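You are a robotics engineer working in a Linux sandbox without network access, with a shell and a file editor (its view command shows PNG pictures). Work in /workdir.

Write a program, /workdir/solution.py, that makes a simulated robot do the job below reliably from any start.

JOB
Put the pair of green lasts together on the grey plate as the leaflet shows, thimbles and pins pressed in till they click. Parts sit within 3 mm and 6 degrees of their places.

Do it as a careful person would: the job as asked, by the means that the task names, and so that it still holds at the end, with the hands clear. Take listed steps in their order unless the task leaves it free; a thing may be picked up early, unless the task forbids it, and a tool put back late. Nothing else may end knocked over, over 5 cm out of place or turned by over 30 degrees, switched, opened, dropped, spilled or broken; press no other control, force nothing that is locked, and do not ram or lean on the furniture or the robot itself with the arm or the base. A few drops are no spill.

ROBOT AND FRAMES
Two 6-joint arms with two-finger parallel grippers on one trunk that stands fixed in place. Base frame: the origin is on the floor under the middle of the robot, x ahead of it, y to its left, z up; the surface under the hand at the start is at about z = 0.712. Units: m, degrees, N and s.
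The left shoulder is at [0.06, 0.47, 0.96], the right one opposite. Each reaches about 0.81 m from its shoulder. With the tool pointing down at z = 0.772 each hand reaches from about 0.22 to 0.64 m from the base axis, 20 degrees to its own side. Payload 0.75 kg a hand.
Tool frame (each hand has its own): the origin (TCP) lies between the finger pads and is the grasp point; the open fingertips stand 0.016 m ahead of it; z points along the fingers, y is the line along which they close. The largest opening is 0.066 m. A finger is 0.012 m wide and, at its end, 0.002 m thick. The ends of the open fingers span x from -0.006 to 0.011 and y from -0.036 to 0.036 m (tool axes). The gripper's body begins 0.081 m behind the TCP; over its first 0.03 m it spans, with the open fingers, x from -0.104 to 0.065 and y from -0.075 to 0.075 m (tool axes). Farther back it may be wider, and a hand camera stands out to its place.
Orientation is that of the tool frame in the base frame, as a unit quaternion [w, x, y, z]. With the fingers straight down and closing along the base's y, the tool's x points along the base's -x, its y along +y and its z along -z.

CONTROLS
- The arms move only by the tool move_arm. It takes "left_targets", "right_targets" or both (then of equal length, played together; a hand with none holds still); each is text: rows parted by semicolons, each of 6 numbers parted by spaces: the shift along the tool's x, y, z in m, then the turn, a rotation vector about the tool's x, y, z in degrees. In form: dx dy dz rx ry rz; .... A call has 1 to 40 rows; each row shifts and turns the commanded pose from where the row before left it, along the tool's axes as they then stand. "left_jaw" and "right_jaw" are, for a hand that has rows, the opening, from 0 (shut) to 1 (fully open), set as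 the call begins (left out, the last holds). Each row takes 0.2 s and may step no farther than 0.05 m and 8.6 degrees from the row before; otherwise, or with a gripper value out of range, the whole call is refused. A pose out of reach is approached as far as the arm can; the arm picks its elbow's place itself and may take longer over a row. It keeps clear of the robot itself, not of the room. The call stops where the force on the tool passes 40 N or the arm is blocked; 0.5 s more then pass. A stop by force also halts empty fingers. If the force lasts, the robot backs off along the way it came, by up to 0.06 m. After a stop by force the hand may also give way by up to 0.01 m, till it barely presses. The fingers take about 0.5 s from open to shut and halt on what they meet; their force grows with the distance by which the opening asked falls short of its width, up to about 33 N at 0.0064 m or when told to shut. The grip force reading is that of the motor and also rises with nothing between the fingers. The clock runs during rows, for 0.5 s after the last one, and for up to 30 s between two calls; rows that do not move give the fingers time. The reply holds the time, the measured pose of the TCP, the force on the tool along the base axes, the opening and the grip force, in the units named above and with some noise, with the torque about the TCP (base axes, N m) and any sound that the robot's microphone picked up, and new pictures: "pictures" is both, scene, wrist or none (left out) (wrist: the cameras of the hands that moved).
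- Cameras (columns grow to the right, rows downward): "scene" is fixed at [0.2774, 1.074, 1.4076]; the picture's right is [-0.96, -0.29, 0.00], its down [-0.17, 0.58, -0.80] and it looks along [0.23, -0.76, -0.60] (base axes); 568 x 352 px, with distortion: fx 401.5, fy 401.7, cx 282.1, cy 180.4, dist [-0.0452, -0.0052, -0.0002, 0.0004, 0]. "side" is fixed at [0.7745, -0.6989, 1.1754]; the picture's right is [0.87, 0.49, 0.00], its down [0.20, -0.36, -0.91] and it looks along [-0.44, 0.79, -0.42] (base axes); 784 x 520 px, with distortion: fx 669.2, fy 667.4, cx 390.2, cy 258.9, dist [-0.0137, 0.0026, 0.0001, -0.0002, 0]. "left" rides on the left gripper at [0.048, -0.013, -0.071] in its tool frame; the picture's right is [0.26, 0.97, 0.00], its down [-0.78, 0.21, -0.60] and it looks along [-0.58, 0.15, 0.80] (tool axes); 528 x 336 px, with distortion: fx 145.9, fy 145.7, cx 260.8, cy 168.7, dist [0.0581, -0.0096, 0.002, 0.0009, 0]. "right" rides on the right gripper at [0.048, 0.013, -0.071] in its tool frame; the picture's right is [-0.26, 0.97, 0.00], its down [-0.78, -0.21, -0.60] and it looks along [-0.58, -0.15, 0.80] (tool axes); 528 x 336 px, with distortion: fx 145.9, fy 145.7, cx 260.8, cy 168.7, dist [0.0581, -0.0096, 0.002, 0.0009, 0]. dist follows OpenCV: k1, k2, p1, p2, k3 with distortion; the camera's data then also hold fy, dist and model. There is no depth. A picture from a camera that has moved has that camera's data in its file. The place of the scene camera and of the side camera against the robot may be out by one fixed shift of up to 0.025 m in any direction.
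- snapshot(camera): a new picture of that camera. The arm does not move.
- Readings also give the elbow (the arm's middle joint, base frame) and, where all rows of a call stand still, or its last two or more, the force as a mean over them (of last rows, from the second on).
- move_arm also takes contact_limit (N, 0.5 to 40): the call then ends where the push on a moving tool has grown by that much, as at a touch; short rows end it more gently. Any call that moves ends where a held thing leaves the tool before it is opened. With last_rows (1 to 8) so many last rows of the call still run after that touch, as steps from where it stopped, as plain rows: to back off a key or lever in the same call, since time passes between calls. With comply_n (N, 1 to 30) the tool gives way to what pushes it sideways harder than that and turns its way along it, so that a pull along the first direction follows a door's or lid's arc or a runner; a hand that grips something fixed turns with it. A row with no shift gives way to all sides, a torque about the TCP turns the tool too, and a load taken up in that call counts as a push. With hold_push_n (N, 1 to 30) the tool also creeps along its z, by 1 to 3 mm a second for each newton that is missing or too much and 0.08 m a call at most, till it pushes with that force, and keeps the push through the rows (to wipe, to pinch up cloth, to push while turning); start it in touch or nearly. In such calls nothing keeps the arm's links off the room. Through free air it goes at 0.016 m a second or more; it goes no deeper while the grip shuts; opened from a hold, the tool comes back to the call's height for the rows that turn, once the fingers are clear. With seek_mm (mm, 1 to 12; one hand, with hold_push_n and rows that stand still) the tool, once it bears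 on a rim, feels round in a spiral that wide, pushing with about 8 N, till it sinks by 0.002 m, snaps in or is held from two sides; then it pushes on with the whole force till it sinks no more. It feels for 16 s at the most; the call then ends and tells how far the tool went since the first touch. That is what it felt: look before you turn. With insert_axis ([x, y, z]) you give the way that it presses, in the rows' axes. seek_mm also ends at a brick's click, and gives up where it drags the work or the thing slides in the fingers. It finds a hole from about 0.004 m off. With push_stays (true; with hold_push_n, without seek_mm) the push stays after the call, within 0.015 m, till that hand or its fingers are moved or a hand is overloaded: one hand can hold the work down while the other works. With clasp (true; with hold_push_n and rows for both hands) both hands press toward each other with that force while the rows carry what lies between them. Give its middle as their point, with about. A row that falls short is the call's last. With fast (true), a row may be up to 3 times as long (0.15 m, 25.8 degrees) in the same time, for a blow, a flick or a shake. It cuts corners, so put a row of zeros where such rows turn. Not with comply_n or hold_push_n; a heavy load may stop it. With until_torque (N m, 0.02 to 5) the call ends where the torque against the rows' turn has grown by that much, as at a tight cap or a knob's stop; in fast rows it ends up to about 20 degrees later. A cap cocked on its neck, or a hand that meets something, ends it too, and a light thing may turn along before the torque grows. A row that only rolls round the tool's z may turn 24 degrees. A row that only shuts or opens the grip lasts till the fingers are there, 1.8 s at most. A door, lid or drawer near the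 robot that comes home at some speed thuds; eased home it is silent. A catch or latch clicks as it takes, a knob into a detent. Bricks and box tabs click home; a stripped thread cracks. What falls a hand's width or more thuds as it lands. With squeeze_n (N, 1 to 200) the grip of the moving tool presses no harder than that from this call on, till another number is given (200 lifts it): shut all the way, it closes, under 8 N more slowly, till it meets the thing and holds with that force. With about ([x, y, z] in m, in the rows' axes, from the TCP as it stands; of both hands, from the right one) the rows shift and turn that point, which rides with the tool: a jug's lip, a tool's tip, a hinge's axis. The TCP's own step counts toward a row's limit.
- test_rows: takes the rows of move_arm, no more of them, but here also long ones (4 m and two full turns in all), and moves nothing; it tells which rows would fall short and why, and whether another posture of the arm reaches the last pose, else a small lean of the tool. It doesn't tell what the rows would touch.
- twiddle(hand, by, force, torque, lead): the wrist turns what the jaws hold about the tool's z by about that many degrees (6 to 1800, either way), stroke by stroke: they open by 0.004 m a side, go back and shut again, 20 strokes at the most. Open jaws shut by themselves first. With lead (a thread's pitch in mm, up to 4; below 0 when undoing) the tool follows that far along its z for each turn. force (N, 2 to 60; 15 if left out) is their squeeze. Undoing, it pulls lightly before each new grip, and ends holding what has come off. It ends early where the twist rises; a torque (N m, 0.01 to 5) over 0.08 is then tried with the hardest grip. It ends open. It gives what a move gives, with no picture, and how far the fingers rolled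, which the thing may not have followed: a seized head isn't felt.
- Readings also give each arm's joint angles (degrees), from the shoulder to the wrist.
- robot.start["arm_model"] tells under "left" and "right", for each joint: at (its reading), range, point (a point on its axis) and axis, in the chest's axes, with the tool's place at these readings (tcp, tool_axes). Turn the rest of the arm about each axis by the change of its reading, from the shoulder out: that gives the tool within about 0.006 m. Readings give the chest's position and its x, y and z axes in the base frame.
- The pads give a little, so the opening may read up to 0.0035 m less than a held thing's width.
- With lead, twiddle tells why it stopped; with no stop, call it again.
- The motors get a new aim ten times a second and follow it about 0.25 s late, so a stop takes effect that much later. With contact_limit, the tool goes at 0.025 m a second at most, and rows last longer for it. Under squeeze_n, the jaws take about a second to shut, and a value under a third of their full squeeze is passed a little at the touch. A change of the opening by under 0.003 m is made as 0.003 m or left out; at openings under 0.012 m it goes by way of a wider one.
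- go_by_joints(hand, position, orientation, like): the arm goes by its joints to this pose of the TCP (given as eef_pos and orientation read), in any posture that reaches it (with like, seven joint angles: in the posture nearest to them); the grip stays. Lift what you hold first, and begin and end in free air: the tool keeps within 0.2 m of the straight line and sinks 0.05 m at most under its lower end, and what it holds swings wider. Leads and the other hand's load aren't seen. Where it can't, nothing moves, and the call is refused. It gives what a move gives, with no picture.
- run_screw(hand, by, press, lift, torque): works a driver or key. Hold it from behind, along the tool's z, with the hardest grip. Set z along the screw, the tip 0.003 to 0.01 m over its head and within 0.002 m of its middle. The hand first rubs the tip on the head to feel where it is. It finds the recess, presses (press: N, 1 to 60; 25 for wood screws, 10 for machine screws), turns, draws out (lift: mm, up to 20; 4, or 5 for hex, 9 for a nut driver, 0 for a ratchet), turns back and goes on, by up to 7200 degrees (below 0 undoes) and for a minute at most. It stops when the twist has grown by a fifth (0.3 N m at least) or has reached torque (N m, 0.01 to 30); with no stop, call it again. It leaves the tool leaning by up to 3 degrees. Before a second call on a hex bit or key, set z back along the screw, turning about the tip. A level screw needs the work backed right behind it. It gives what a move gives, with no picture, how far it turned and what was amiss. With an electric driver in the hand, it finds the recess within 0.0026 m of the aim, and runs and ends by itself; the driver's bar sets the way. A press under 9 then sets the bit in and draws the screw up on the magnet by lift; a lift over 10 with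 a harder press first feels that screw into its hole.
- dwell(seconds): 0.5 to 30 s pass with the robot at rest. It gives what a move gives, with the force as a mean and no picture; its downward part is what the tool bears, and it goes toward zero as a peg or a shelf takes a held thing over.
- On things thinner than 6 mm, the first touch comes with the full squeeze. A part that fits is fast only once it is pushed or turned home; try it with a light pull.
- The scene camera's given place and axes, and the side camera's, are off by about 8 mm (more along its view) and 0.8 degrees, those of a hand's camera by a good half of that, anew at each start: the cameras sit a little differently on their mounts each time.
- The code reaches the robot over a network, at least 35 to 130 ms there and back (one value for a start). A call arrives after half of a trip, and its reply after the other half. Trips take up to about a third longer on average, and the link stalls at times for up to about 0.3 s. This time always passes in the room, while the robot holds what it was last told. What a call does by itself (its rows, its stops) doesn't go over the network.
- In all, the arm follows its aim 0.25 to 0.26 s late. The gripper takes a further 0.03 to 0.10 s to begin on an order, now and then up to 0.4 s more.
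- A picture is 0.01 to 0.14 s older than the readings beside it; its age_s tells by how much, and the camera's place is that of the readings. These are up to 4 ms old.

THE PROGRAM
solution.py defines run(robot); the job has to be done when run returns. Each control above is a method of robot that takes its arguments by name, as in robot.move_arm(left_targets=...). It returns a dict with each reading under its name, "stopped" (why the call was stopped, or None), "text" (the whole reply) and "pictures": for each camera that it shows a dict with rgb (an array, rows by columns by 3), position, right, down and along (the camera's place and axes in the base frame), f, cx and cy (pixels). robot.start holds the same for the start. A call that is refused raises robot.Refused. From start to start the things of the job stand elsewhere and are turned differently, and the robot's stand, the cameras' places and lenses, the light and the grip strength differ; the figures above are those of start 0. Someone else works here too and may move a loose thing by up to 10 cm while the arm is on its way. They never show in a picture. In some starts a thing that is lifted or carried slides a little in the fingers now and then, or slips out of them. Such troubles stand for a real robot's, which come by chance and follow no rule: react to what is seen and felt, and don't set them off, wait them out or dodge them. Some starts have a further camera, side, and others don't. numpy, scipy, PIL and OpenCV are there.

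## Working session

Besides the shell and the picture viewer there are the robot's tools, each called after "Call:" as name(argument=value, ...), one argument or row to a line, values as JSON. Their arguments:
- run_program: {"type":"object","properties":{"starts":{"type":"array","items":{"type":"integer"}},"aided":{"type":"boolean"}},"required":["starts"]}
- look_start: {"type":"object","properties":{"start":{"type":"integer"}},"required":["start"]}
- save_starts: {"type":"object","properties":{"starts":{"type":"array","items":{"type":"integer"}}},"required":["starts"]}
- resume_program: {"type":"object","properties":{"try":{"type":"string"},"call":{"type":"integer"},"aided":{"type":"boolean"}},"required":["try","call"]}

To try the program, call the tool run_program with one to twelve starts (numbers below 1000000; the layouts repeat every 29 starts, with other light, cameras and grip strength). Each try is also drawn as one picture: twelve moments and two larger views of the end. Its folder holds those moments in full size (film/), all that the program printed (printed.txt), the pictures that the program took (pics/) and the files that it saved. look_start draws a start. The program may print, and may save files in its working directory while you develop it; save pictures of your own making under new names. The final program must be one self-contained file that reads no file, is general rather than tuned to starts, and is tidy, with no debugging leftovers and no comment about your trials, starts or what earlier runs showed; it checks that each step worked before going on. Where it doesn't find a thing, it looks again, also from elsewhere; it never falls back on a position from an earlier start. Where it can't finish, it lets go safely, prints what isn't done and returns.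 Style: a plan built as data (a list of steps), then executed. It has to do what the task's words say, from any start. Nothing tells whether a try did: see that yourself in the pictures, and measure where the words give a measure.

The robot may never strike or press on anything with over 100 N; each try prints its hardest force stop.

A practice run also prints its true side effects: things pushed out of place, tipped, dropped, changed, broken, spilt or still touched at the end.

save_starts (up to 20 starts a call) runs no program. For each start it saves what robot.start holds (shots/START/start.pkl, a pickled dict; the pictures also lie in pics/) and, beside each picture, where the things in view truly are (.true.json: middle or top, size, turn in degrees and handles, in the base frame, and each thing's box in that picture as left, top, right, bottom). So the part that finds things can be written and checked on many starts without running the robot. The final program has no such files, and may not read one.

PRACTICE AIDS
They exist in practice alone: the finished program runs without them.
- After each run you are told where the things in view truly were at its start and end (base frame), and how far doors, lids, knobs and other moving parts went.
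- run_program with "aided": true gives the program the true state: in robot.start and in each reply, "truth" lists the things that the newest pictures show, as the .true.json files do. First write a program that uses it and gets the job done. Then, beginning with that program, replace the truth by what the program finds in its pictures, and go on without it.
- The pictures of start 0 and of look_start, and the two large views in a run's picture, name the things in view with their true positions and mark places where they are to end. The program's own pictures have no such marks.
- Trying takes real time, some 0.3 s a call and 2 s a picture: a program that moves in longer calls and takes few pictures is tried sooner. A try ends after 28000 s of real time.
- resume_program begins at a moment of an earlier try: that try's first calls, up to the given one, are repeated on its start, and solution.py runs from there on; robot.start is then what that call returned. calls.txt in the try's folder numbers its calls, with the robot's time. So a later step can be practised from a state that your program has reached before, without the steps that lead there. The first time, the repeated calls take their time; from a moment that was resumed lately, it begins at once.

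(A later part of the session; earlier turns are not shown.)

View /workdir/tmp/a.png

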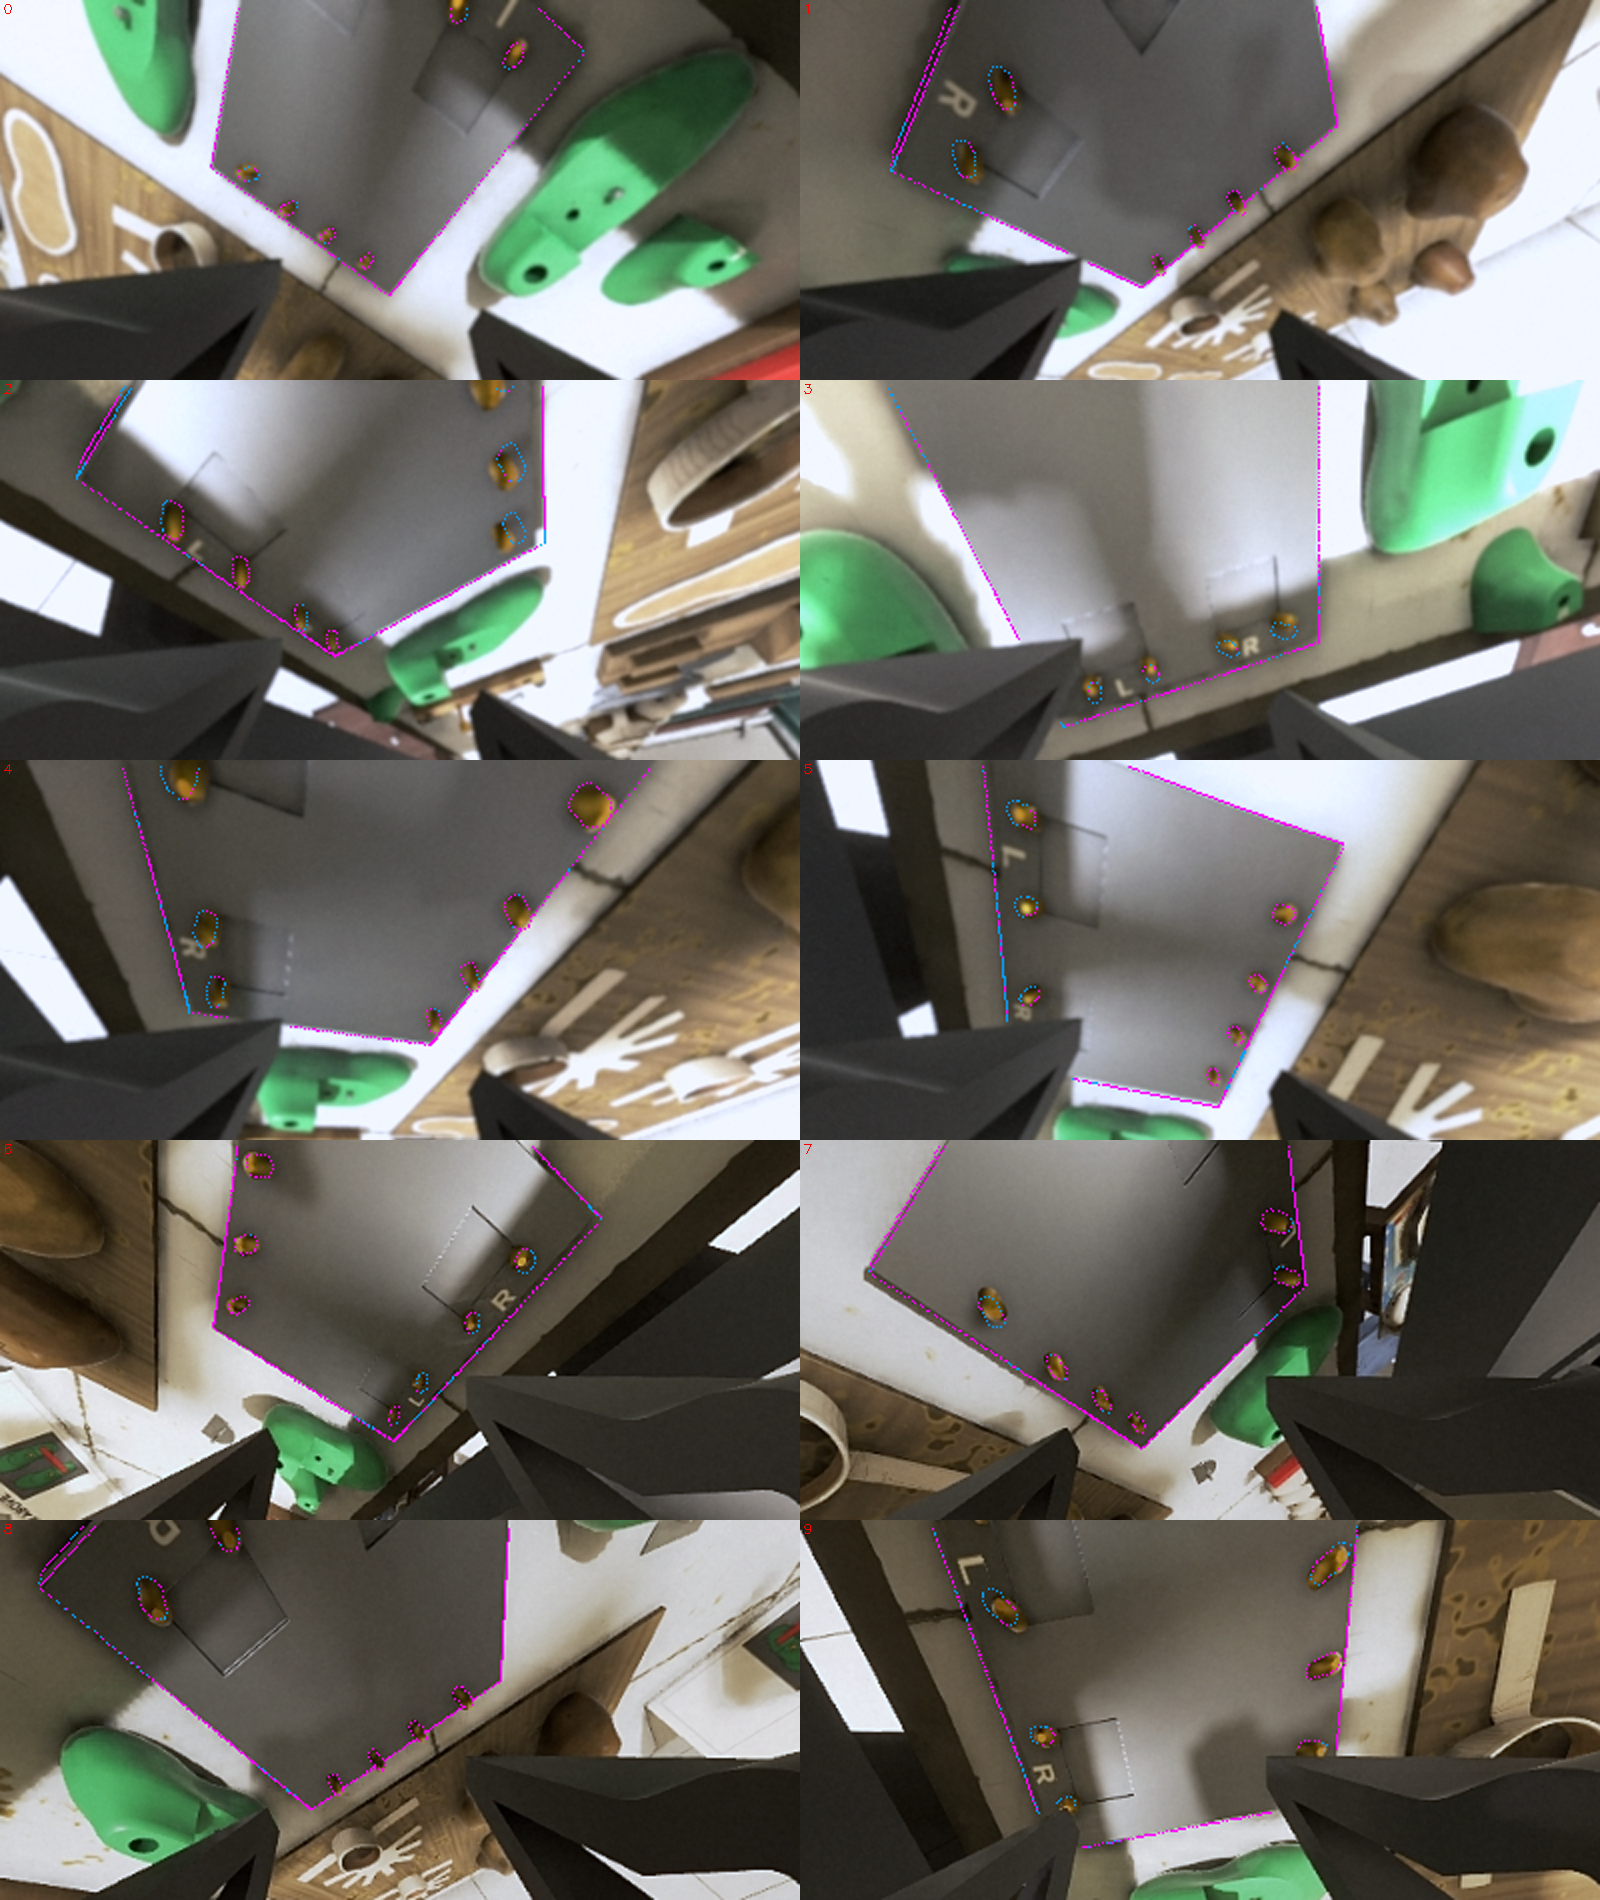

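```bash
cd /workdir; ls; wc -l src/*.py dev/*.py; cat src/00_head.py src/10_geom.py src/20_models.py
```

```text
dev
pics
runs
shots
solution.py
src
start0
tmp
    6 src/00_head.py
  162 src/10_geom.py
   82 src/20_models.py
  240 src/30_vision.py
   49 src/35_belief.py
   63 src/40_arm.py
  174 src/45_hand.py
  104 src/50_things.py
  130 src/60_bench.py
   45 src/65_survey.py
  105 dev/base.py
    5 dev/build.py
   41 dev/cams.py
   47 dev/data.py
   22 dev/e1.py
   32 dev/e2.py
   26 dev/e3.py
   35 dev/e4.py
   26 dev/e5.py
  193 dev/fit0.py
   74 dev/lib.py
   55 dev/m1.py
   25 dev/m2.py
   15 dev/mont.py
   13 dev/rec.py
    6 dev/s1.py
   43 dev/scan.py
 1818 total
"""Assembles a pair of two-part shoe lasts on their pairing plate.

The hand cameras find every part by its outline. One filter keeps the poses of all parts and the
calibration of both arms, so that each part is brought to its seat as seen in the same picture.
The job itself is the list PLAN at the end.
"""
import cv2
import numpy as np

MM = 1e-3
DEG = np.pi / 180
TABLE = 0.712
UP = np.array([0.0, 0.0, 1.0])
SIGN = {"left": 1, "right": -1}


# ---------------------------------------------------------------- poses

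def turn(vector):
    """Rotation matrix of a rotation vector in radians."""
    return cv2.Rodrigues(np.array(vector, float))[0]


def about(axis, degrees):
    """Rotation matrix about the axis 'x', 'y' or 'z'."""
    return turn(np.eye(3)["xyz".index(axis)] * degrees * DEG)


def turn_vector(rotation):
    """Rotation vector of a rotation matrix, in radians."""
    skew = (rotation - rotation.T)[[2, 0, 1], [1, 2, 0]] / 2
    sine, cosine = np.linalg.norm(skew), (np.trace(rotation) - 1) / 2
    if cosine < -0.99:
        return cv2.Rodrigues(np.array(rotation))[0].ravel()
    return skew * (np.arctan2(sine, cosine) / sine if sine > 1e-12 else 1.0)


def pose(place=(0, 0, 0), rotation=np.eye(3)):
    out = np.eye(4)
    out[:3, :3], out[:3, 3] = rotation, place
    return out


def flat(x, y, yaw=0.0, z=TABLE):
    return pose((x, y, z), about("z", yaw))


def inverse(frame):
    return pose(-frame[:3, 3] @ frame[:3, :3], frame[:3, :3].T)


def carry(frame, points):
    return np.asarray(points) @ frame[:3, :3].T + frame[:3, 3]


def shifted(frame, shift):
    return pose(frame[:3, 3] + shift, frame[:3, :3])


def nudged(frame, step):
    """The frame shifted by step[:3] and turned about its own origin by step[3:]."""
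    return pose(frame[:3, 3] + step[:3], turn(step[3:]) @ frame[:3, :3])


def step_to(start, end):
    """The step that nudges one frame into another."""
    return np.r_[end[:3, 3] - start[:3, 3], turn_vector(end[:3, :3] @ start[:3, :3].T)]


def lever(arm):
    """Maps a small step about one point to the same motion about a point `arm` away."""
    out = np.eye(6)
    out[:3, 3:] = np.cross(np.eye(3), arm).T
    return out


def spread(mm, degrees, rotation=np.eye(3)):
    """Covariance of a step, from its deviations along and about the axes of `rotation`."""
    root = np.kron(np.eye(2), rotation) * np.r_[np.ones(3) * mm * MM, np.ones(3) * degrees * DEG]
    return root @ root.T


def unit(vectors):
    return vectors / (np.linalg.norm(vectors, axis=-1, keepdims=True) + 1e-15)


def heading(vector):
    return np.arctan2(vector[1], vector[0]) / DEG


def angle(a, b):
    return np.arccos(np.clip(unit(a) @ unit(b), -1, 1)) / DEG


# ---------------------------------------------------------------- meshes

# How the colour changes across an edge, from outside to inside; "any" has no fixed sense.
CUES = {"any": (0, 0, 0), "dark": (-.33, -.34, -.33), "green": (-.7, 1, -.3), "brass": (.8, .1, -.9),
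        "red": (1, -.7, -.3), "bare": (.7, -1, .3)}
CUE_COLOURS = np.array(list(CUES.values()), np.float32)


class Mesh:
    """Corner points, quadrilateral faces, and edges as (point, point, face, face, cue)."""

    def __init__(self, points, faces, edges, solid):
        self.points, self.faces, self.edges, self.solid = points, faces, edges, solid
        corners = points[faces]
        self.normals = unit(np.cross(corners[:, 2] - corners[:, 0], corners[:, 3] - corners[:, 1]))
        self.middles = corners.mean(1)
        self.triangles = np.r_[faces[solid][:, :3], faces[solid][:, [0, 2, 3]]]

    def __add__(self, other):
        p, f = len(self.points), len(self.faces)
        return Mesh(np.r_[self.points, other.points], np.r_[self.faces, other.faces + p],
                    np.r_[self.edges, other.edges + [p, p, f, f, 0]], np.r_[self.solid, other.solid])

    def moved(self, frame):
        return Mesh(carry(frame, self.points), self.faces, self.edges, self.solid)

    def mirrored(self):
        return Mesh(self.points * [1, -1, 1], self.faces[:, ::-1], self.edges, self.solid)


def loft(rings, cue):
    """A closed solid through anticlockwise rings of points in mm, from the bottom up."""
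    rings = np.array(rings, float) * MM
    ends = np.repeat(rings[[0, -1]].mean(1, keepdims=True), rings.shape[1], 1)
    rings = np.r_[ends[:1], rings, ends[1:]]
    point = np.arange(rings.size // 3).reshape(rings.shape[:2])
    face, beside = point[:-1], np.roll(point, -1, 1)
    faces = np.stack([point[:-1], beside[:-1], beside[1:], point[1:]], -1).reshape(-1, 4)
    upright = np.stack([point[:-1], point[1:], face, np.roll(face, 1, 1)], -1)[1:-1]
    level = np.stack([point[1:-1], beside[1:-1], face[1:], face[:-1]], -1)
    edges = np.r_[upright.reshape(-1, 4), level.reshape(-1, 4)]
    edges = np.c_[edges, np.full(len(edges), list(CUES).index(cue))]
    return Mesh(rings.reshape(-1, 3), faces, edges, np.ones(len(faces), bool))


def rim(ring, cue):
    """The border of a flat patch that is seen from above only, such as the mouth of a hole."""
    n = len(ring)
    k = np.arange(n)
    faces = np.array([np.arange(4) * n // 4, [0] * 4])
    edges = np.c_[k, (k + 1) % n, 0 * k, 0 * k + 1, 0 * k + list(CUES).index(cue)]
    return Mesh(np.array(ring) * MM, faces, edges, np.zeros(2, bool))


def circle(radius, z, at=(0, 0), n=16):
    a = np.arange(n) * 2 * np.pi / n
    radius = radius * (1 + 3.3 / n ** 2)
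    return np.c_[at[0] + radius * np.cos(a), at[1] + radius * np.sin(a), np.full(n, z)]


def oblong(x0, x1, y0, y1, z):
    return np.array([[x0, y0, z], [x1, y0, z], [x1, y1, z], [x0, y1, z]], float)


def lathe(profile, cue, at=(0, 0), n=16):
    return loft([circle(radius, z, at, n) for radius, z in profile], cue)


def joined(meshes):
    return sum(meshes[1:], meshes[0])


def box(half_x, half_y, height, cue):
    return loft([oblong(-half_x, half_x, -half_y, half_y, z) for z in (0, height)], cue)


# ---------------------------------------------------------------- shapes of the parts, in mm

# Level sections of the left last: height, back, front, four sine and three cosine terms of its side.
LAST_SECTIONS = [
    (0, -56.5, 66.4, 25.4, 1.3, 3.4, -3.8, -0.4, -3.2, -3.0),
    (7, -71.5, 72.4, 27.2, 2.9, 3.1, -3.2, 0.3, -3.5, -3.4),
    (14, -73.2, 71.1, 27.5, 3.3, 3.0, -2.3, 0.0, -3.9, -3.3),
    (21, -72.7, 63.6, 26.8, 2.7, 3.1, -2.1, 0.5, -2.9, -2.7),
    (27, -71.3, 49.6, 26.4, 1.4, 3.1, -1.0, 1.0, -1.4, -1.7),
    (32.5, -70.0, 37.1, 26.0, 0.4, 2.9, -0.1, 1.1, -0.3, -0.8),
    (39, -67.3, 24.9, 23.8, -0.1, 2.3, 0.2, 1.0, -0.1, -0.1),
    (47, -64.0, 14.8, 19.5, -0.2, 2.0, 0.1, 1.0, -0.1, -0.1),
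    (55, -61.2, 8.8, 16.7, -0.2, 1.9, 0.0, 1.0, 0.0, -0.2),
    (63.2, -57.1, 3.1, 13.4, 0.1, 1.2, 0.1, 1.1, -0.1, 0.0)]
CUT, STEP, CROWN = -22.74, 32.5, 63.2
BORE, PIN_HOLE, DOWEL = (-41.0, 1.3), (-10.05, 1.3), (8.26, -4.84)
PLATE_TOP = 12.26
PEGS = [(-69.87, 25.03), (-69.87, 61.42), (72.7, 18.5), (70.04, 56.1)]
# Sections of a finger: depth along the tool, its extent in x, and its extent in y beyond the jaw.
FINGER_SECTIONS = np.array([(-68, -31, 31, 8.0, 54), (-57, -29, 30, 7.3, 50), (-50, -24.6, 22.9, 6.61, 27),
                            (-12, -10.94, 14.71, 2.84, 14.26), (16.45, -0.77, 8.92, 0.15, 2.12)])


def last_section(z, back, front, *terms):
    """A ring of 40 points, of which the first 23 lie ahead of the cut."""
    cut = np.arccos((2 * CUT - back - front) / (front - back))
    a = np.r_[np.linspace(-cut, cut, 22, endpoint=False), np.linspace(cut, 2 * np.pi - cut, 18, endpoint=False)]
    side = np.c_[np.sin(np.outer(a, [1, 2, 3, 4])), np.cos(np.outer(a, [0, 1, 2]))] @ terms
    return np.c_[(back + front) / 2 + (front - back) / 2 * np.cos(a), side, np.full(40, z)]


def body_mesh():
    rings = np.array([last_section(*section) for section in LAST_SECTIONS])
    heel = rings[5:].copy()
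    heel[0] += (heel[1] - heel[0]) * 0.01
    heel[:, :23] = np.linspace(heel[:, 0], heel[:, 22], 23, axis=1)
    return (loft(np.r_[rings[:6], heel], "green") + rim(circle(6.05, CROWN, BORE), "dark") + rim(circle(3.3, STEP, PIN_HOLE), "dark")
            + lathe([(2.6, STEP), (2.6, STEP + 5.5), (1.6, STEP + 6.5)], "bare", DOWEL, 10))


def block_mesh():
    rings = [last_section(*section)[:23] for section in LAST_SECTIONS[5:]]
    return (loft(rings, "green") + rim(circle(3.55, CROWN, PIN_HOLE), "dark")).moved(pose((0, 0, -STEP * MM)))


def heel_mesh():
    a = np.linspace(90, 270, 19) * DEG
    c = np.cos(a)
    edge = np.c_[15.87 + 32.01 * c, np.sin(a) * (20.07 - 2.73 * c + 4.4 * c ** 2 - 1.84 * c ** 4)]
    studs = [lathe([(2.32, 2.2), (2.32, 11.7), (1.4, 13.1)], "any", (-0.48, y), 10) for y in (-10.23, 10.23)]
    return joined([loft([np.c_[edge, np.full(19, z)] for z in (0, 2.2)], "any")] + studs)


def thimble_mesh():
    return lathe([(3.8, -16), (5.65, -13.5), (5.65, 13), (7.8, 13), (7.8, 16)], "any") + rim(circle(3.45, 16), "dark")


def pin_mesh():
    return lathe([(1.3, -44), (2.5, -42), (2.5, 0), (6.15, 0), (6.15, 13), (4.5, 15)], "brass", n=12)


def tie_mesh():
    pegs = [lathe([(1.5, -22), (2.7, -20), (2.7, 0)], "any", (x, 0), 10) for x in (-43.3, 43.3)]
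    return joined([box(53.5, 7.75, 14, "red")] + pegs)


def rack_mesh():
    return joined([box(85.5, 14.6, 21.7, "brass")] + [rim(circle(6.55, 21.7, (x, 0)), "dark") for x in (-66.6, 66.6)])


def plate_mesh():
    pegs = joined([lathe([(3.89, PLATE_TOP), (3.89, 25.94), (2.09, 30)], "brass", at, 10) for at in PEGS])
    return box(88, 90, PLATE_TOP, "dark") + rim(oblong(-88, 88, -90, 90, PLATE_TOP), "any") + pegs + pegs.mirrored()


def finger_rings(opening, levels):
    """Sections of the finger on the tool's +y side at the given depths."""
    x0, x1, y0, y1 = (np.interp(levels, FINGER_SECTIONS[:, 0], column) for column in FINGER_SECTIONS.T[1:])
    half = opening / MM / 2
    return np.array([oblong(*section) for section in zip(x0, x1, y0 + half, y1 + half, levels)])
```

```bash
cd /workdir; cat src/30_vision.py src/35_belief.py
```

```text
# ---------------------------------------------------------------- fitting meshes to pictures

class View:
    """A picture with the pose of its camera and a mask of the pixels that show the scene."""

    def __init__(self, picture, camera, balance=1.0):
        self.rgb = (picture["rgb"] * balance).astype(np.float32)
        self.camera = camera
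        self.focus = np.array([picture["f"], picture.get("fy", picture["f"])])
        self.centre = np.array([picture["cx"], picture["cy"]])
        self.bend = picture.get("dist", [0] * 5)[:4]
        self.free = np.zeros(self.rgb.shape[:2], np.uint8)
        self.free[3:-3, 3:-3] = 1
        self.slopes = {}

    def pixels(self, points):
        local = (points - self.camera[:3, 3]) @ self.camera[:3, :3]
        xy = np.clip(local[..., :2] / np.maximum(local[..., 2:], 1e-3), -3, 3)
        x, y = xy[..., 0], xy[..., 1]
        r = np.minimum(x * x + y * y, 5)
        k1, k2, p1, p2 = self.bend
        k = 1 + r * (k1 + k2 * r)
        bent = np.stack([x * k + 2 * p1 * x * y + p2 * (r + 2 * x * x), y * k + 2 * p2 * x * y + p1 * (r + 2 * y * y)], -1)
        return bent * self.focus + self.centre

    def sample(self, image, pixels, how=cv2.INTER_LINEAR):
        """Values of an image of this view's size at a two-dimensional array of pixels."""
        return cv2.remap(image, pixels.astype(np.float32), None, how)

    def shows(self, points):
        return self.sample(self.free, self.pixels(points)[None], cv2.INTER_NEAREST)[0] > 0

    def slope(self, cue, blur):
        if (cue, blur) not in self.slopes:
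            self.slopes[cue, blur] = squashed_slope(self.rgb, cue, blur) * self.free[..., None]
        return self.slopes[cue, blur]


def squashed_slope(rgb, cue, blur):
    """Gradient of a cue, squashed so that faint and strong edges count much alike."""
    smooth = cv2.GaussianBlur(rgb, (0, 0), blur)
    light = smooth.mean(2) + 25
    value = smooth @ CUE_COLOURS[cue] / light if cue > 1 else -np.log(light)
    slope = np.dstack([cv2.Sobel(value, -1, 1, 0), cv2.Sobel(value, -1, 0, 1)]) * (blur * 0.3)
    return slope / np.sqrt((slope ** 2).sum(2, keepdims=True) + 0.12 ** 2)


def hidden(view, points, triangles):
    """Which points lie behind one of the triangles."""
    points, triangles = carry(inverse(view.camera), points), carry(inverse(view.camera), triangles)
    triangles = triangles[(triangles[..., 2] > 0.004).all(1)]
    p, t = points[:, :2] / points[:, 2:], triangles[..., :2] / triangles[..., 2:]
    low, high = t.min(1), t.max(1)
    i, j = np.nonzero((p[:, :1] >= low[:, 0]) & (p[:, :1] <= high[:, 0]) & (p[:, 1:] >= low[:, 1]) & (p[:, 1:] <= high[:, 1]))
    d = t[j] - p[i, None]
    share = d[:, [1, 2, 0], 0] * d[:, [2, 0, 1], 1] - d[:, [1, 2, 0], 1] * d[:, [2, 0, 1], 0]
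    share /= share.sum(1, keepdims=True) + 1e-18
    nearness = (share / triangles[j, :, 2]).sum(1)
    out = np.zeros(len(points), bool)
    out[i[(share >= 0).all(1) & (nearness * (points[i, 2] - 1.2 * MM) > 1)]] = True
    return out


class Outline:
    """Points along the visible edges of a mesh, with their outward directions in the picture."""

    def __init__(self, view, mesh, frame, others=()):
        eye = view.camera[:3, 3]
        facing = (mesh.normals * unit(carry(inverse(frame), eye) - mesh.middles)).sum(1) > np.where(mesh.solid, 0, 0.2)
        edges = mesh.edges[facing[mesh.edges[:, 2]] != facing[mesh.edges[:, 3]]]
        corners = carry(frame, mesh.points)
        ends = view.pixels(corners[edges[:, :2]])
        run = np.r_[0, np.cumsum(np.minimum(np.linalg.norm(ends[:, 1] - ends[:, 0], axis=1), 500) / 2.2)]
        at = np.arange(0.5, max(run[-1], 0.6))
        edge = np.clip(np.searchsorted(run, at) - 1, 0, len(edges) - 1)
        share, edges = ((at - run[edge]) / (np.diff(run)[edge] + 1e-9))[:, None], edges[edge]
        a, b = corners[edges[:, 0]], corners[edges[:, 1]]
        points = a + (b - a) * share
        inward = carry(frame, mesh.middles[np.where(facing[edges[:, 2]], edges[:, 2], edges[:, 3])]) - points
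        out = unit(np.cross(points - eye, b - a))
        out *= -np.sign((out * inward).sum(1, keepdims=True))
        seen = view.shows(points) & ((points - eye) @ view.camera[:3, 2] > 0.015)
        screens = np.concatenate([corners[mesh.triangles], *others])
        seen[seen] = ~hidden(view, (points + out * 0.4 * MM)[seen], screens)
        self.edges, self.share, self.points, self.cues = edges[seen], share[seen], points[seen], edges[seen, 4]
        self.pixels = view.pixels(self.points)
        self.flow = (view.pixels(self.points[:, None] + 1e-5 * np.eye(3)) - self.pixels[:, None]) / 1e-5
        along = np.einsum("nij,ni->nj", self.flow, (b - a)[seen])
        across = unit(along[:, ::-1] * [1, -1])
        self.across = across * np.sign(np.einsum("nij,ni,nj->n", self.flow, out[seen], across))[:, None]
        arms = self.points - frame[:3, 3]
        self.flow = np.concatenate([self.flow, np.cross(arms[..., None], self.flow, axis=1)], 1)
        self.rates = np.einsum("nij,nj->ni", self.flow, self.across)

    def peaks(self, view, reach):
        """Offsets and strengths of the colour steps within `reach` pixels across each point."""
        offsets = np.arange(-reach - 1.5, reach + 1.51, 0.5)
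        lines = self.pixels[:, None] + offsets[:, None] * self.across[:, None]
        along = (self.across[:, ::-1] * [1, -1])[:, None]
        s = sum(view.sample(view.rgb, lines + k * along, cv2.INTER_CUBIC) for k in (-0.9, 0, 0.9)) / 3
        step = (s[:, :-6] + 2 * s[:, 1:-5] + s[:, 2:-4] - s[:, 4:-2] - 2 * s[:, 5:-1] - s[:, 6:]) / 4
        e = np.where(self.cues[:, None] == 0, np.sqrt((step ** 2).mean(2)), (step * CUE_COLOURS[self.cues][:, None]).sum(2))
        before, here, after = e[:, :-2], e[:, 1:-1], e[:, 2:]
        contrast = here / (s[:, 4:-4].mean(2) + 25) * view.sample(view.free, lines[:, 4:-4], cv2.INTER_NEAREST)
        peak = (here >= before) & (here > after) & (contrast > 0.02)
        place = offsets[4:-4] + 0.25 * (before - after) / np.where(peak, before - 2 * here + after, -1) * peak
        contrast = contrast * peak
        return place, contrast ** 2 / (contrast ** 2 + 0.07 ** 2) * np.sqrt(contrast / (contrast.max(1, keepdims=True) + 1e-9))


def match(place, strength, expected, blur):
    """For each outline point the offset of its likely edge, and the trust in it."""
    weight = strength * np.exp(-0.5 * ((place - expected[:, None]) / blur) ** 2)
    total = weight.sum(1)
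    return (weight * place).sum(1) / (total + 1e-9), total / (total + 0.15)


NORMAL_DRAWS = np.random.default_rng(0).standard_normal((1500, 6))


def rough_steps(view, line, doubt, count):
    """The few distinct steps within `doubt` that lay an outline best on the picture's edges."""
    pick = np.unique(np.linspace(0, len(line.cues) - 1, 160).astype(int))
    flow, cues = line.flow[pick], line.cues[pick]
    draws = NORMAL_DRAWS @ np.linalg.cholesky(doubt + 1e-14 * np.eye(6)).T
    moves = np.tensordot(draws, flow, (1, 1))
    blur = float(np.clip(np.round(moves.std(0).mean() / 3), 1, 3))
    score = -0.004 * (NORMAL_DRAWS ** 2).sum(1)
    for cue in np.unique(cues):
        k = cues == cue
        agree = -(view.sample(view.slope(cue, blur), line.pixels[pick][k] + moves[:, k]) * line.across[pick][k]).sum(2)
        score += (agree if cue else np.abs(agree)).mean(1) * np.sqrt(k.mean())
    steps = []
    for _ in range(count):
        best = score.argmax()
        steps.append(draws[best])
        score[np.linalg.norm(moves - moves[best], axis=2).mean(1) < 1.5 * blur + 1] = -9
    return steps


class Fit:
    """A mesh laid on a picture: its pose, the doubt left in it, and the share of its edges that were found."""

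    def __init__(self, view, mesh, guess, doubt, others=(), step=np.zeros(6), blurs=(2.5, 1.7, 1.2, 0.9, 0.7)):
        prior = np.linalg.inv(doubt)
        self.frame, self.doubt, self.count = guess, doubt, 0
        self.quality = self.weakest = self.worth = self.surprise = 0.0
        for blur in blurs:
            self.line = line = Outline(view, mesh, nudged(guess, step), others)
            if len(line.cues) < 12:
                return
            place, strength = line.peaks(view, np.ceil(2.5 * blur + 1))
            change = np.zeros(6)
            for _ in range(4):
                offset, trust = match(place, strength, line.rates @ change, blur)
                weighted = line.rates.T * trust * 0.4 / blur ** 2
                self.knowledge = weighted @ line.rates
                change = np.linalg.solve(self.knowledge + prior, weighted @ offset - prior @ step)
            step = step + change
        self.trust = trust
        self.frame, self.doubt = nudged(guess, step), np.linalg.inv(self.knowledge + prior)
        self.quality, self.count, self.surprise = trust.mean(), len(trust), step @ prior @ step
        counts = np.bincount(line.cues)
        shares = np.bincount(line.cues, trust) / np.maximum(counts, 1)
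        self.weakest = shares[counts >= min(12, counts.max())].min()
        self.worth = np.average(shares, weights=np.sqrt(counts)) * self.count / (self.count + 10) - 0.003 * self.surprise

    @property
    def sound(self):
        return self.worth > 0.42 and self.surprise < 30


def best_fit(view, mesh, guess, doubt, others=(), hints=()):
    """The best of the fits from a guess, from hints and from the rough matches around the guess."""
    fits = [Fit(view, mesh, guess, doubt, others, step_to(guess, start)) for start in (guess, *hints)]
    line = Outline(view, mesh, guess, others)
    if len(line.cues) >= 12:
        wobble = np.sqrt(((line.rates @ doubt) * line.rates).sum(1).mean())
        steps = rough_steps(view, line, doubt, int(np.clip(wobble, 1, 7))) if wobble > 1.2 else []
        fits += [Fit(view, mesh, guess, doubt, others, step) for step in steps]
    return max(fits, key=lambda fit: fit.worth)


# ---------------------------------------------------------------- finding things anywhere on the bench

def plan_view(mesh, rest):
    """Points, outward directions and cues of a mesh's outline as seen from straight above."""
    blank = {"rgb": np.zeros((420, 420, 3)), "f": 1500, "cx": 210, "cy": 210}
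    line = Outline(View(blank, pose(UP, about("x", 180))), mesh, rest)
    pick = np.unique(np.linspace(0, len(line.cues) - 1, 110).astype(int))
    return line.points[pick], (line.across[pick] * [1, -1]) @ [1, 1j], line.cues[pick]


class Chart:
    """The edges of several pictures, laid out on level planes over a stretch of the bench."""

    def __init__(self, views, low, high, cell):
        self.views, self.low, self.cell, self.layers = views, np.array(low), cell, {}
        self.grid = np.stack(np.meshgrid(*[np.arange(a, b, cell) for a, b in zip(low, high)], indexing="ij"), -1)

    def layer(self, cue, level):
        """Edge directions as complex numbers; their angles are doubled where the cue has no sense."""
        if (cue, level) not in self.layers:
            points = np.dstack([self.grid, np.full(self.grid.shape[:2], TABLE + level)]).astype(np.float32)
            total, weights = 0, 0
            for view in self.views:
                pixels, ray = view.pixels(points), points - view.camera[:3, 3]
                weight = cv2.erode(view.sample(view.free, pixels, cv2.INTER_NEAREST), np.ones((5, 5))) * unit(ray)[..., 2] ** 4
                slope = squashed_slope(view.sample(view.rgb, pixels), cue, 1.0).view(np.complex64)[..., 0]
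                slope = 1j * slope.conj()
                total, weights = total + weight * (slope if cue else slope ** 2), weights + weight
            self.layers[cue, level] = (total / np.maximum(weights, 0.15)).astype(np.complex64)
        return self.layers[cue, level]

    def candidates(self, mesh, rest, count, arc=360):
        """The poses at which the outline of a mesh, resting as in `rest`, best agrees with the edges."""
        points, outward, cues = plan_view(mesh, rest)
        spots = points[:, :2] @ [1, 1j] / self.cell
        border = int(np.abs(spots).max()) + 2
        keys = [(cue, round(z / (3 * self.cell)) * 3 * self.cell) for cue, z in zip(cues, points[:, 2])]
        layers = {key: np.pad(self.layer(*key), border) for key in set(keys)}
        weights = np.bincount(cues)[cues] ** -0.5
        yaws = np.linspace(0, arc, int(arc * DEG * border / 2.5), endpoint=False)
        rows, columns = self.grid.shape[:2]
        best, best_yaw = np.full((rows, columns), -9.0), np.zeros((rows, columns))
        for yaw in yaws:
            spin, score = np.exp(1j * yaw * DEG), np.zeros((rows, columns), np.complex64)
            for spot, out, key, weight in zip(spots * spin, outward * spin, keys, weights / weights.sum()):
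                i, j = border + round(spot.real), border + round(spot.imag)
                score += layers[key][i:i + rows, j:j + columns] * np.complex64(weight * (-out if key[0] else out ** 2).conjugate())
            best_yaw[score.real > best] = yaw
            best = np.maximum(best, score.real)
        found = []
        for _ in range(count):
            i, j = np.unravel_index(best.argmax(), best.shape)
            found.append((float(best[i, j]), flat(*self.grid[i, j], best_yaw[i, j]) @ rest))
            best[np.linalg.norm(self.grid - self.grid[i, j], axis=2) < 18 * MM] = -9
        return found


# ---------------------------------------------------------------- what is believed, and how firmly

class Belief:
    """The joint doubt of all estimates, kept as in an extended Kalman filter."""

    def __init__(self):
        self.estimates, self.doubt = [], np.zeros((0, 0))

    def rates(self, terms):
        """One matrix from pairs of an estimate and its effect on what is observed."""
        out = np.zeros((6, len(self.doubt)))
        for estimate, effect in terms:
            out[:, estimate.slot] += effect
        return out

    def learn(self, rates, before, step, after):
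        """Takes in an observation that moved by `step` while its doubt shrank from `before` to `after`."""
        gain = self.doubt @ rates.T @ np.linalg.inv(before)
        self.doubt = self.doubt - gain @ (before - after) @ gain.T
        self.doubt = (self.doubt + self.doubt.T) / 2
        for estimate in self.estimates:
            change = gain[estimate.slot] @ step
            estimate.value = nudged(estimate.value, change) if estimate.value.ndim == 2 else estimate.value + change


class Estimate:
    """Six uncertain numbers: a pose, or one number for each joint."""

    def __init__(self, belief, value, doubt):
        self.belief, self.slot = belief, slice(len(belief.doubt), len(belief.doubt) + 6)
        belief.estimates.append(self)
        belief.doubt = np.pad(belief.doubt, (0, 6))
        self.reset(value, doubt)

    def reset(self, value, doubt):
        self.value = value
        self.loosen(doubt, 0)

    def loosen(self, doubt, keep=1.0):
        """Adds fresh doubt, keeping only a share of the old."""
        self.belief.doubt[self.slot] *= keep
        self.belief.doubt[:, self.slot] *= keep
        self.belief.doubt[self.slot, self.slot] += doubt

    @property
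    def doubt(self):
        return self.belief.doubt[self.slot, self.slot]
```

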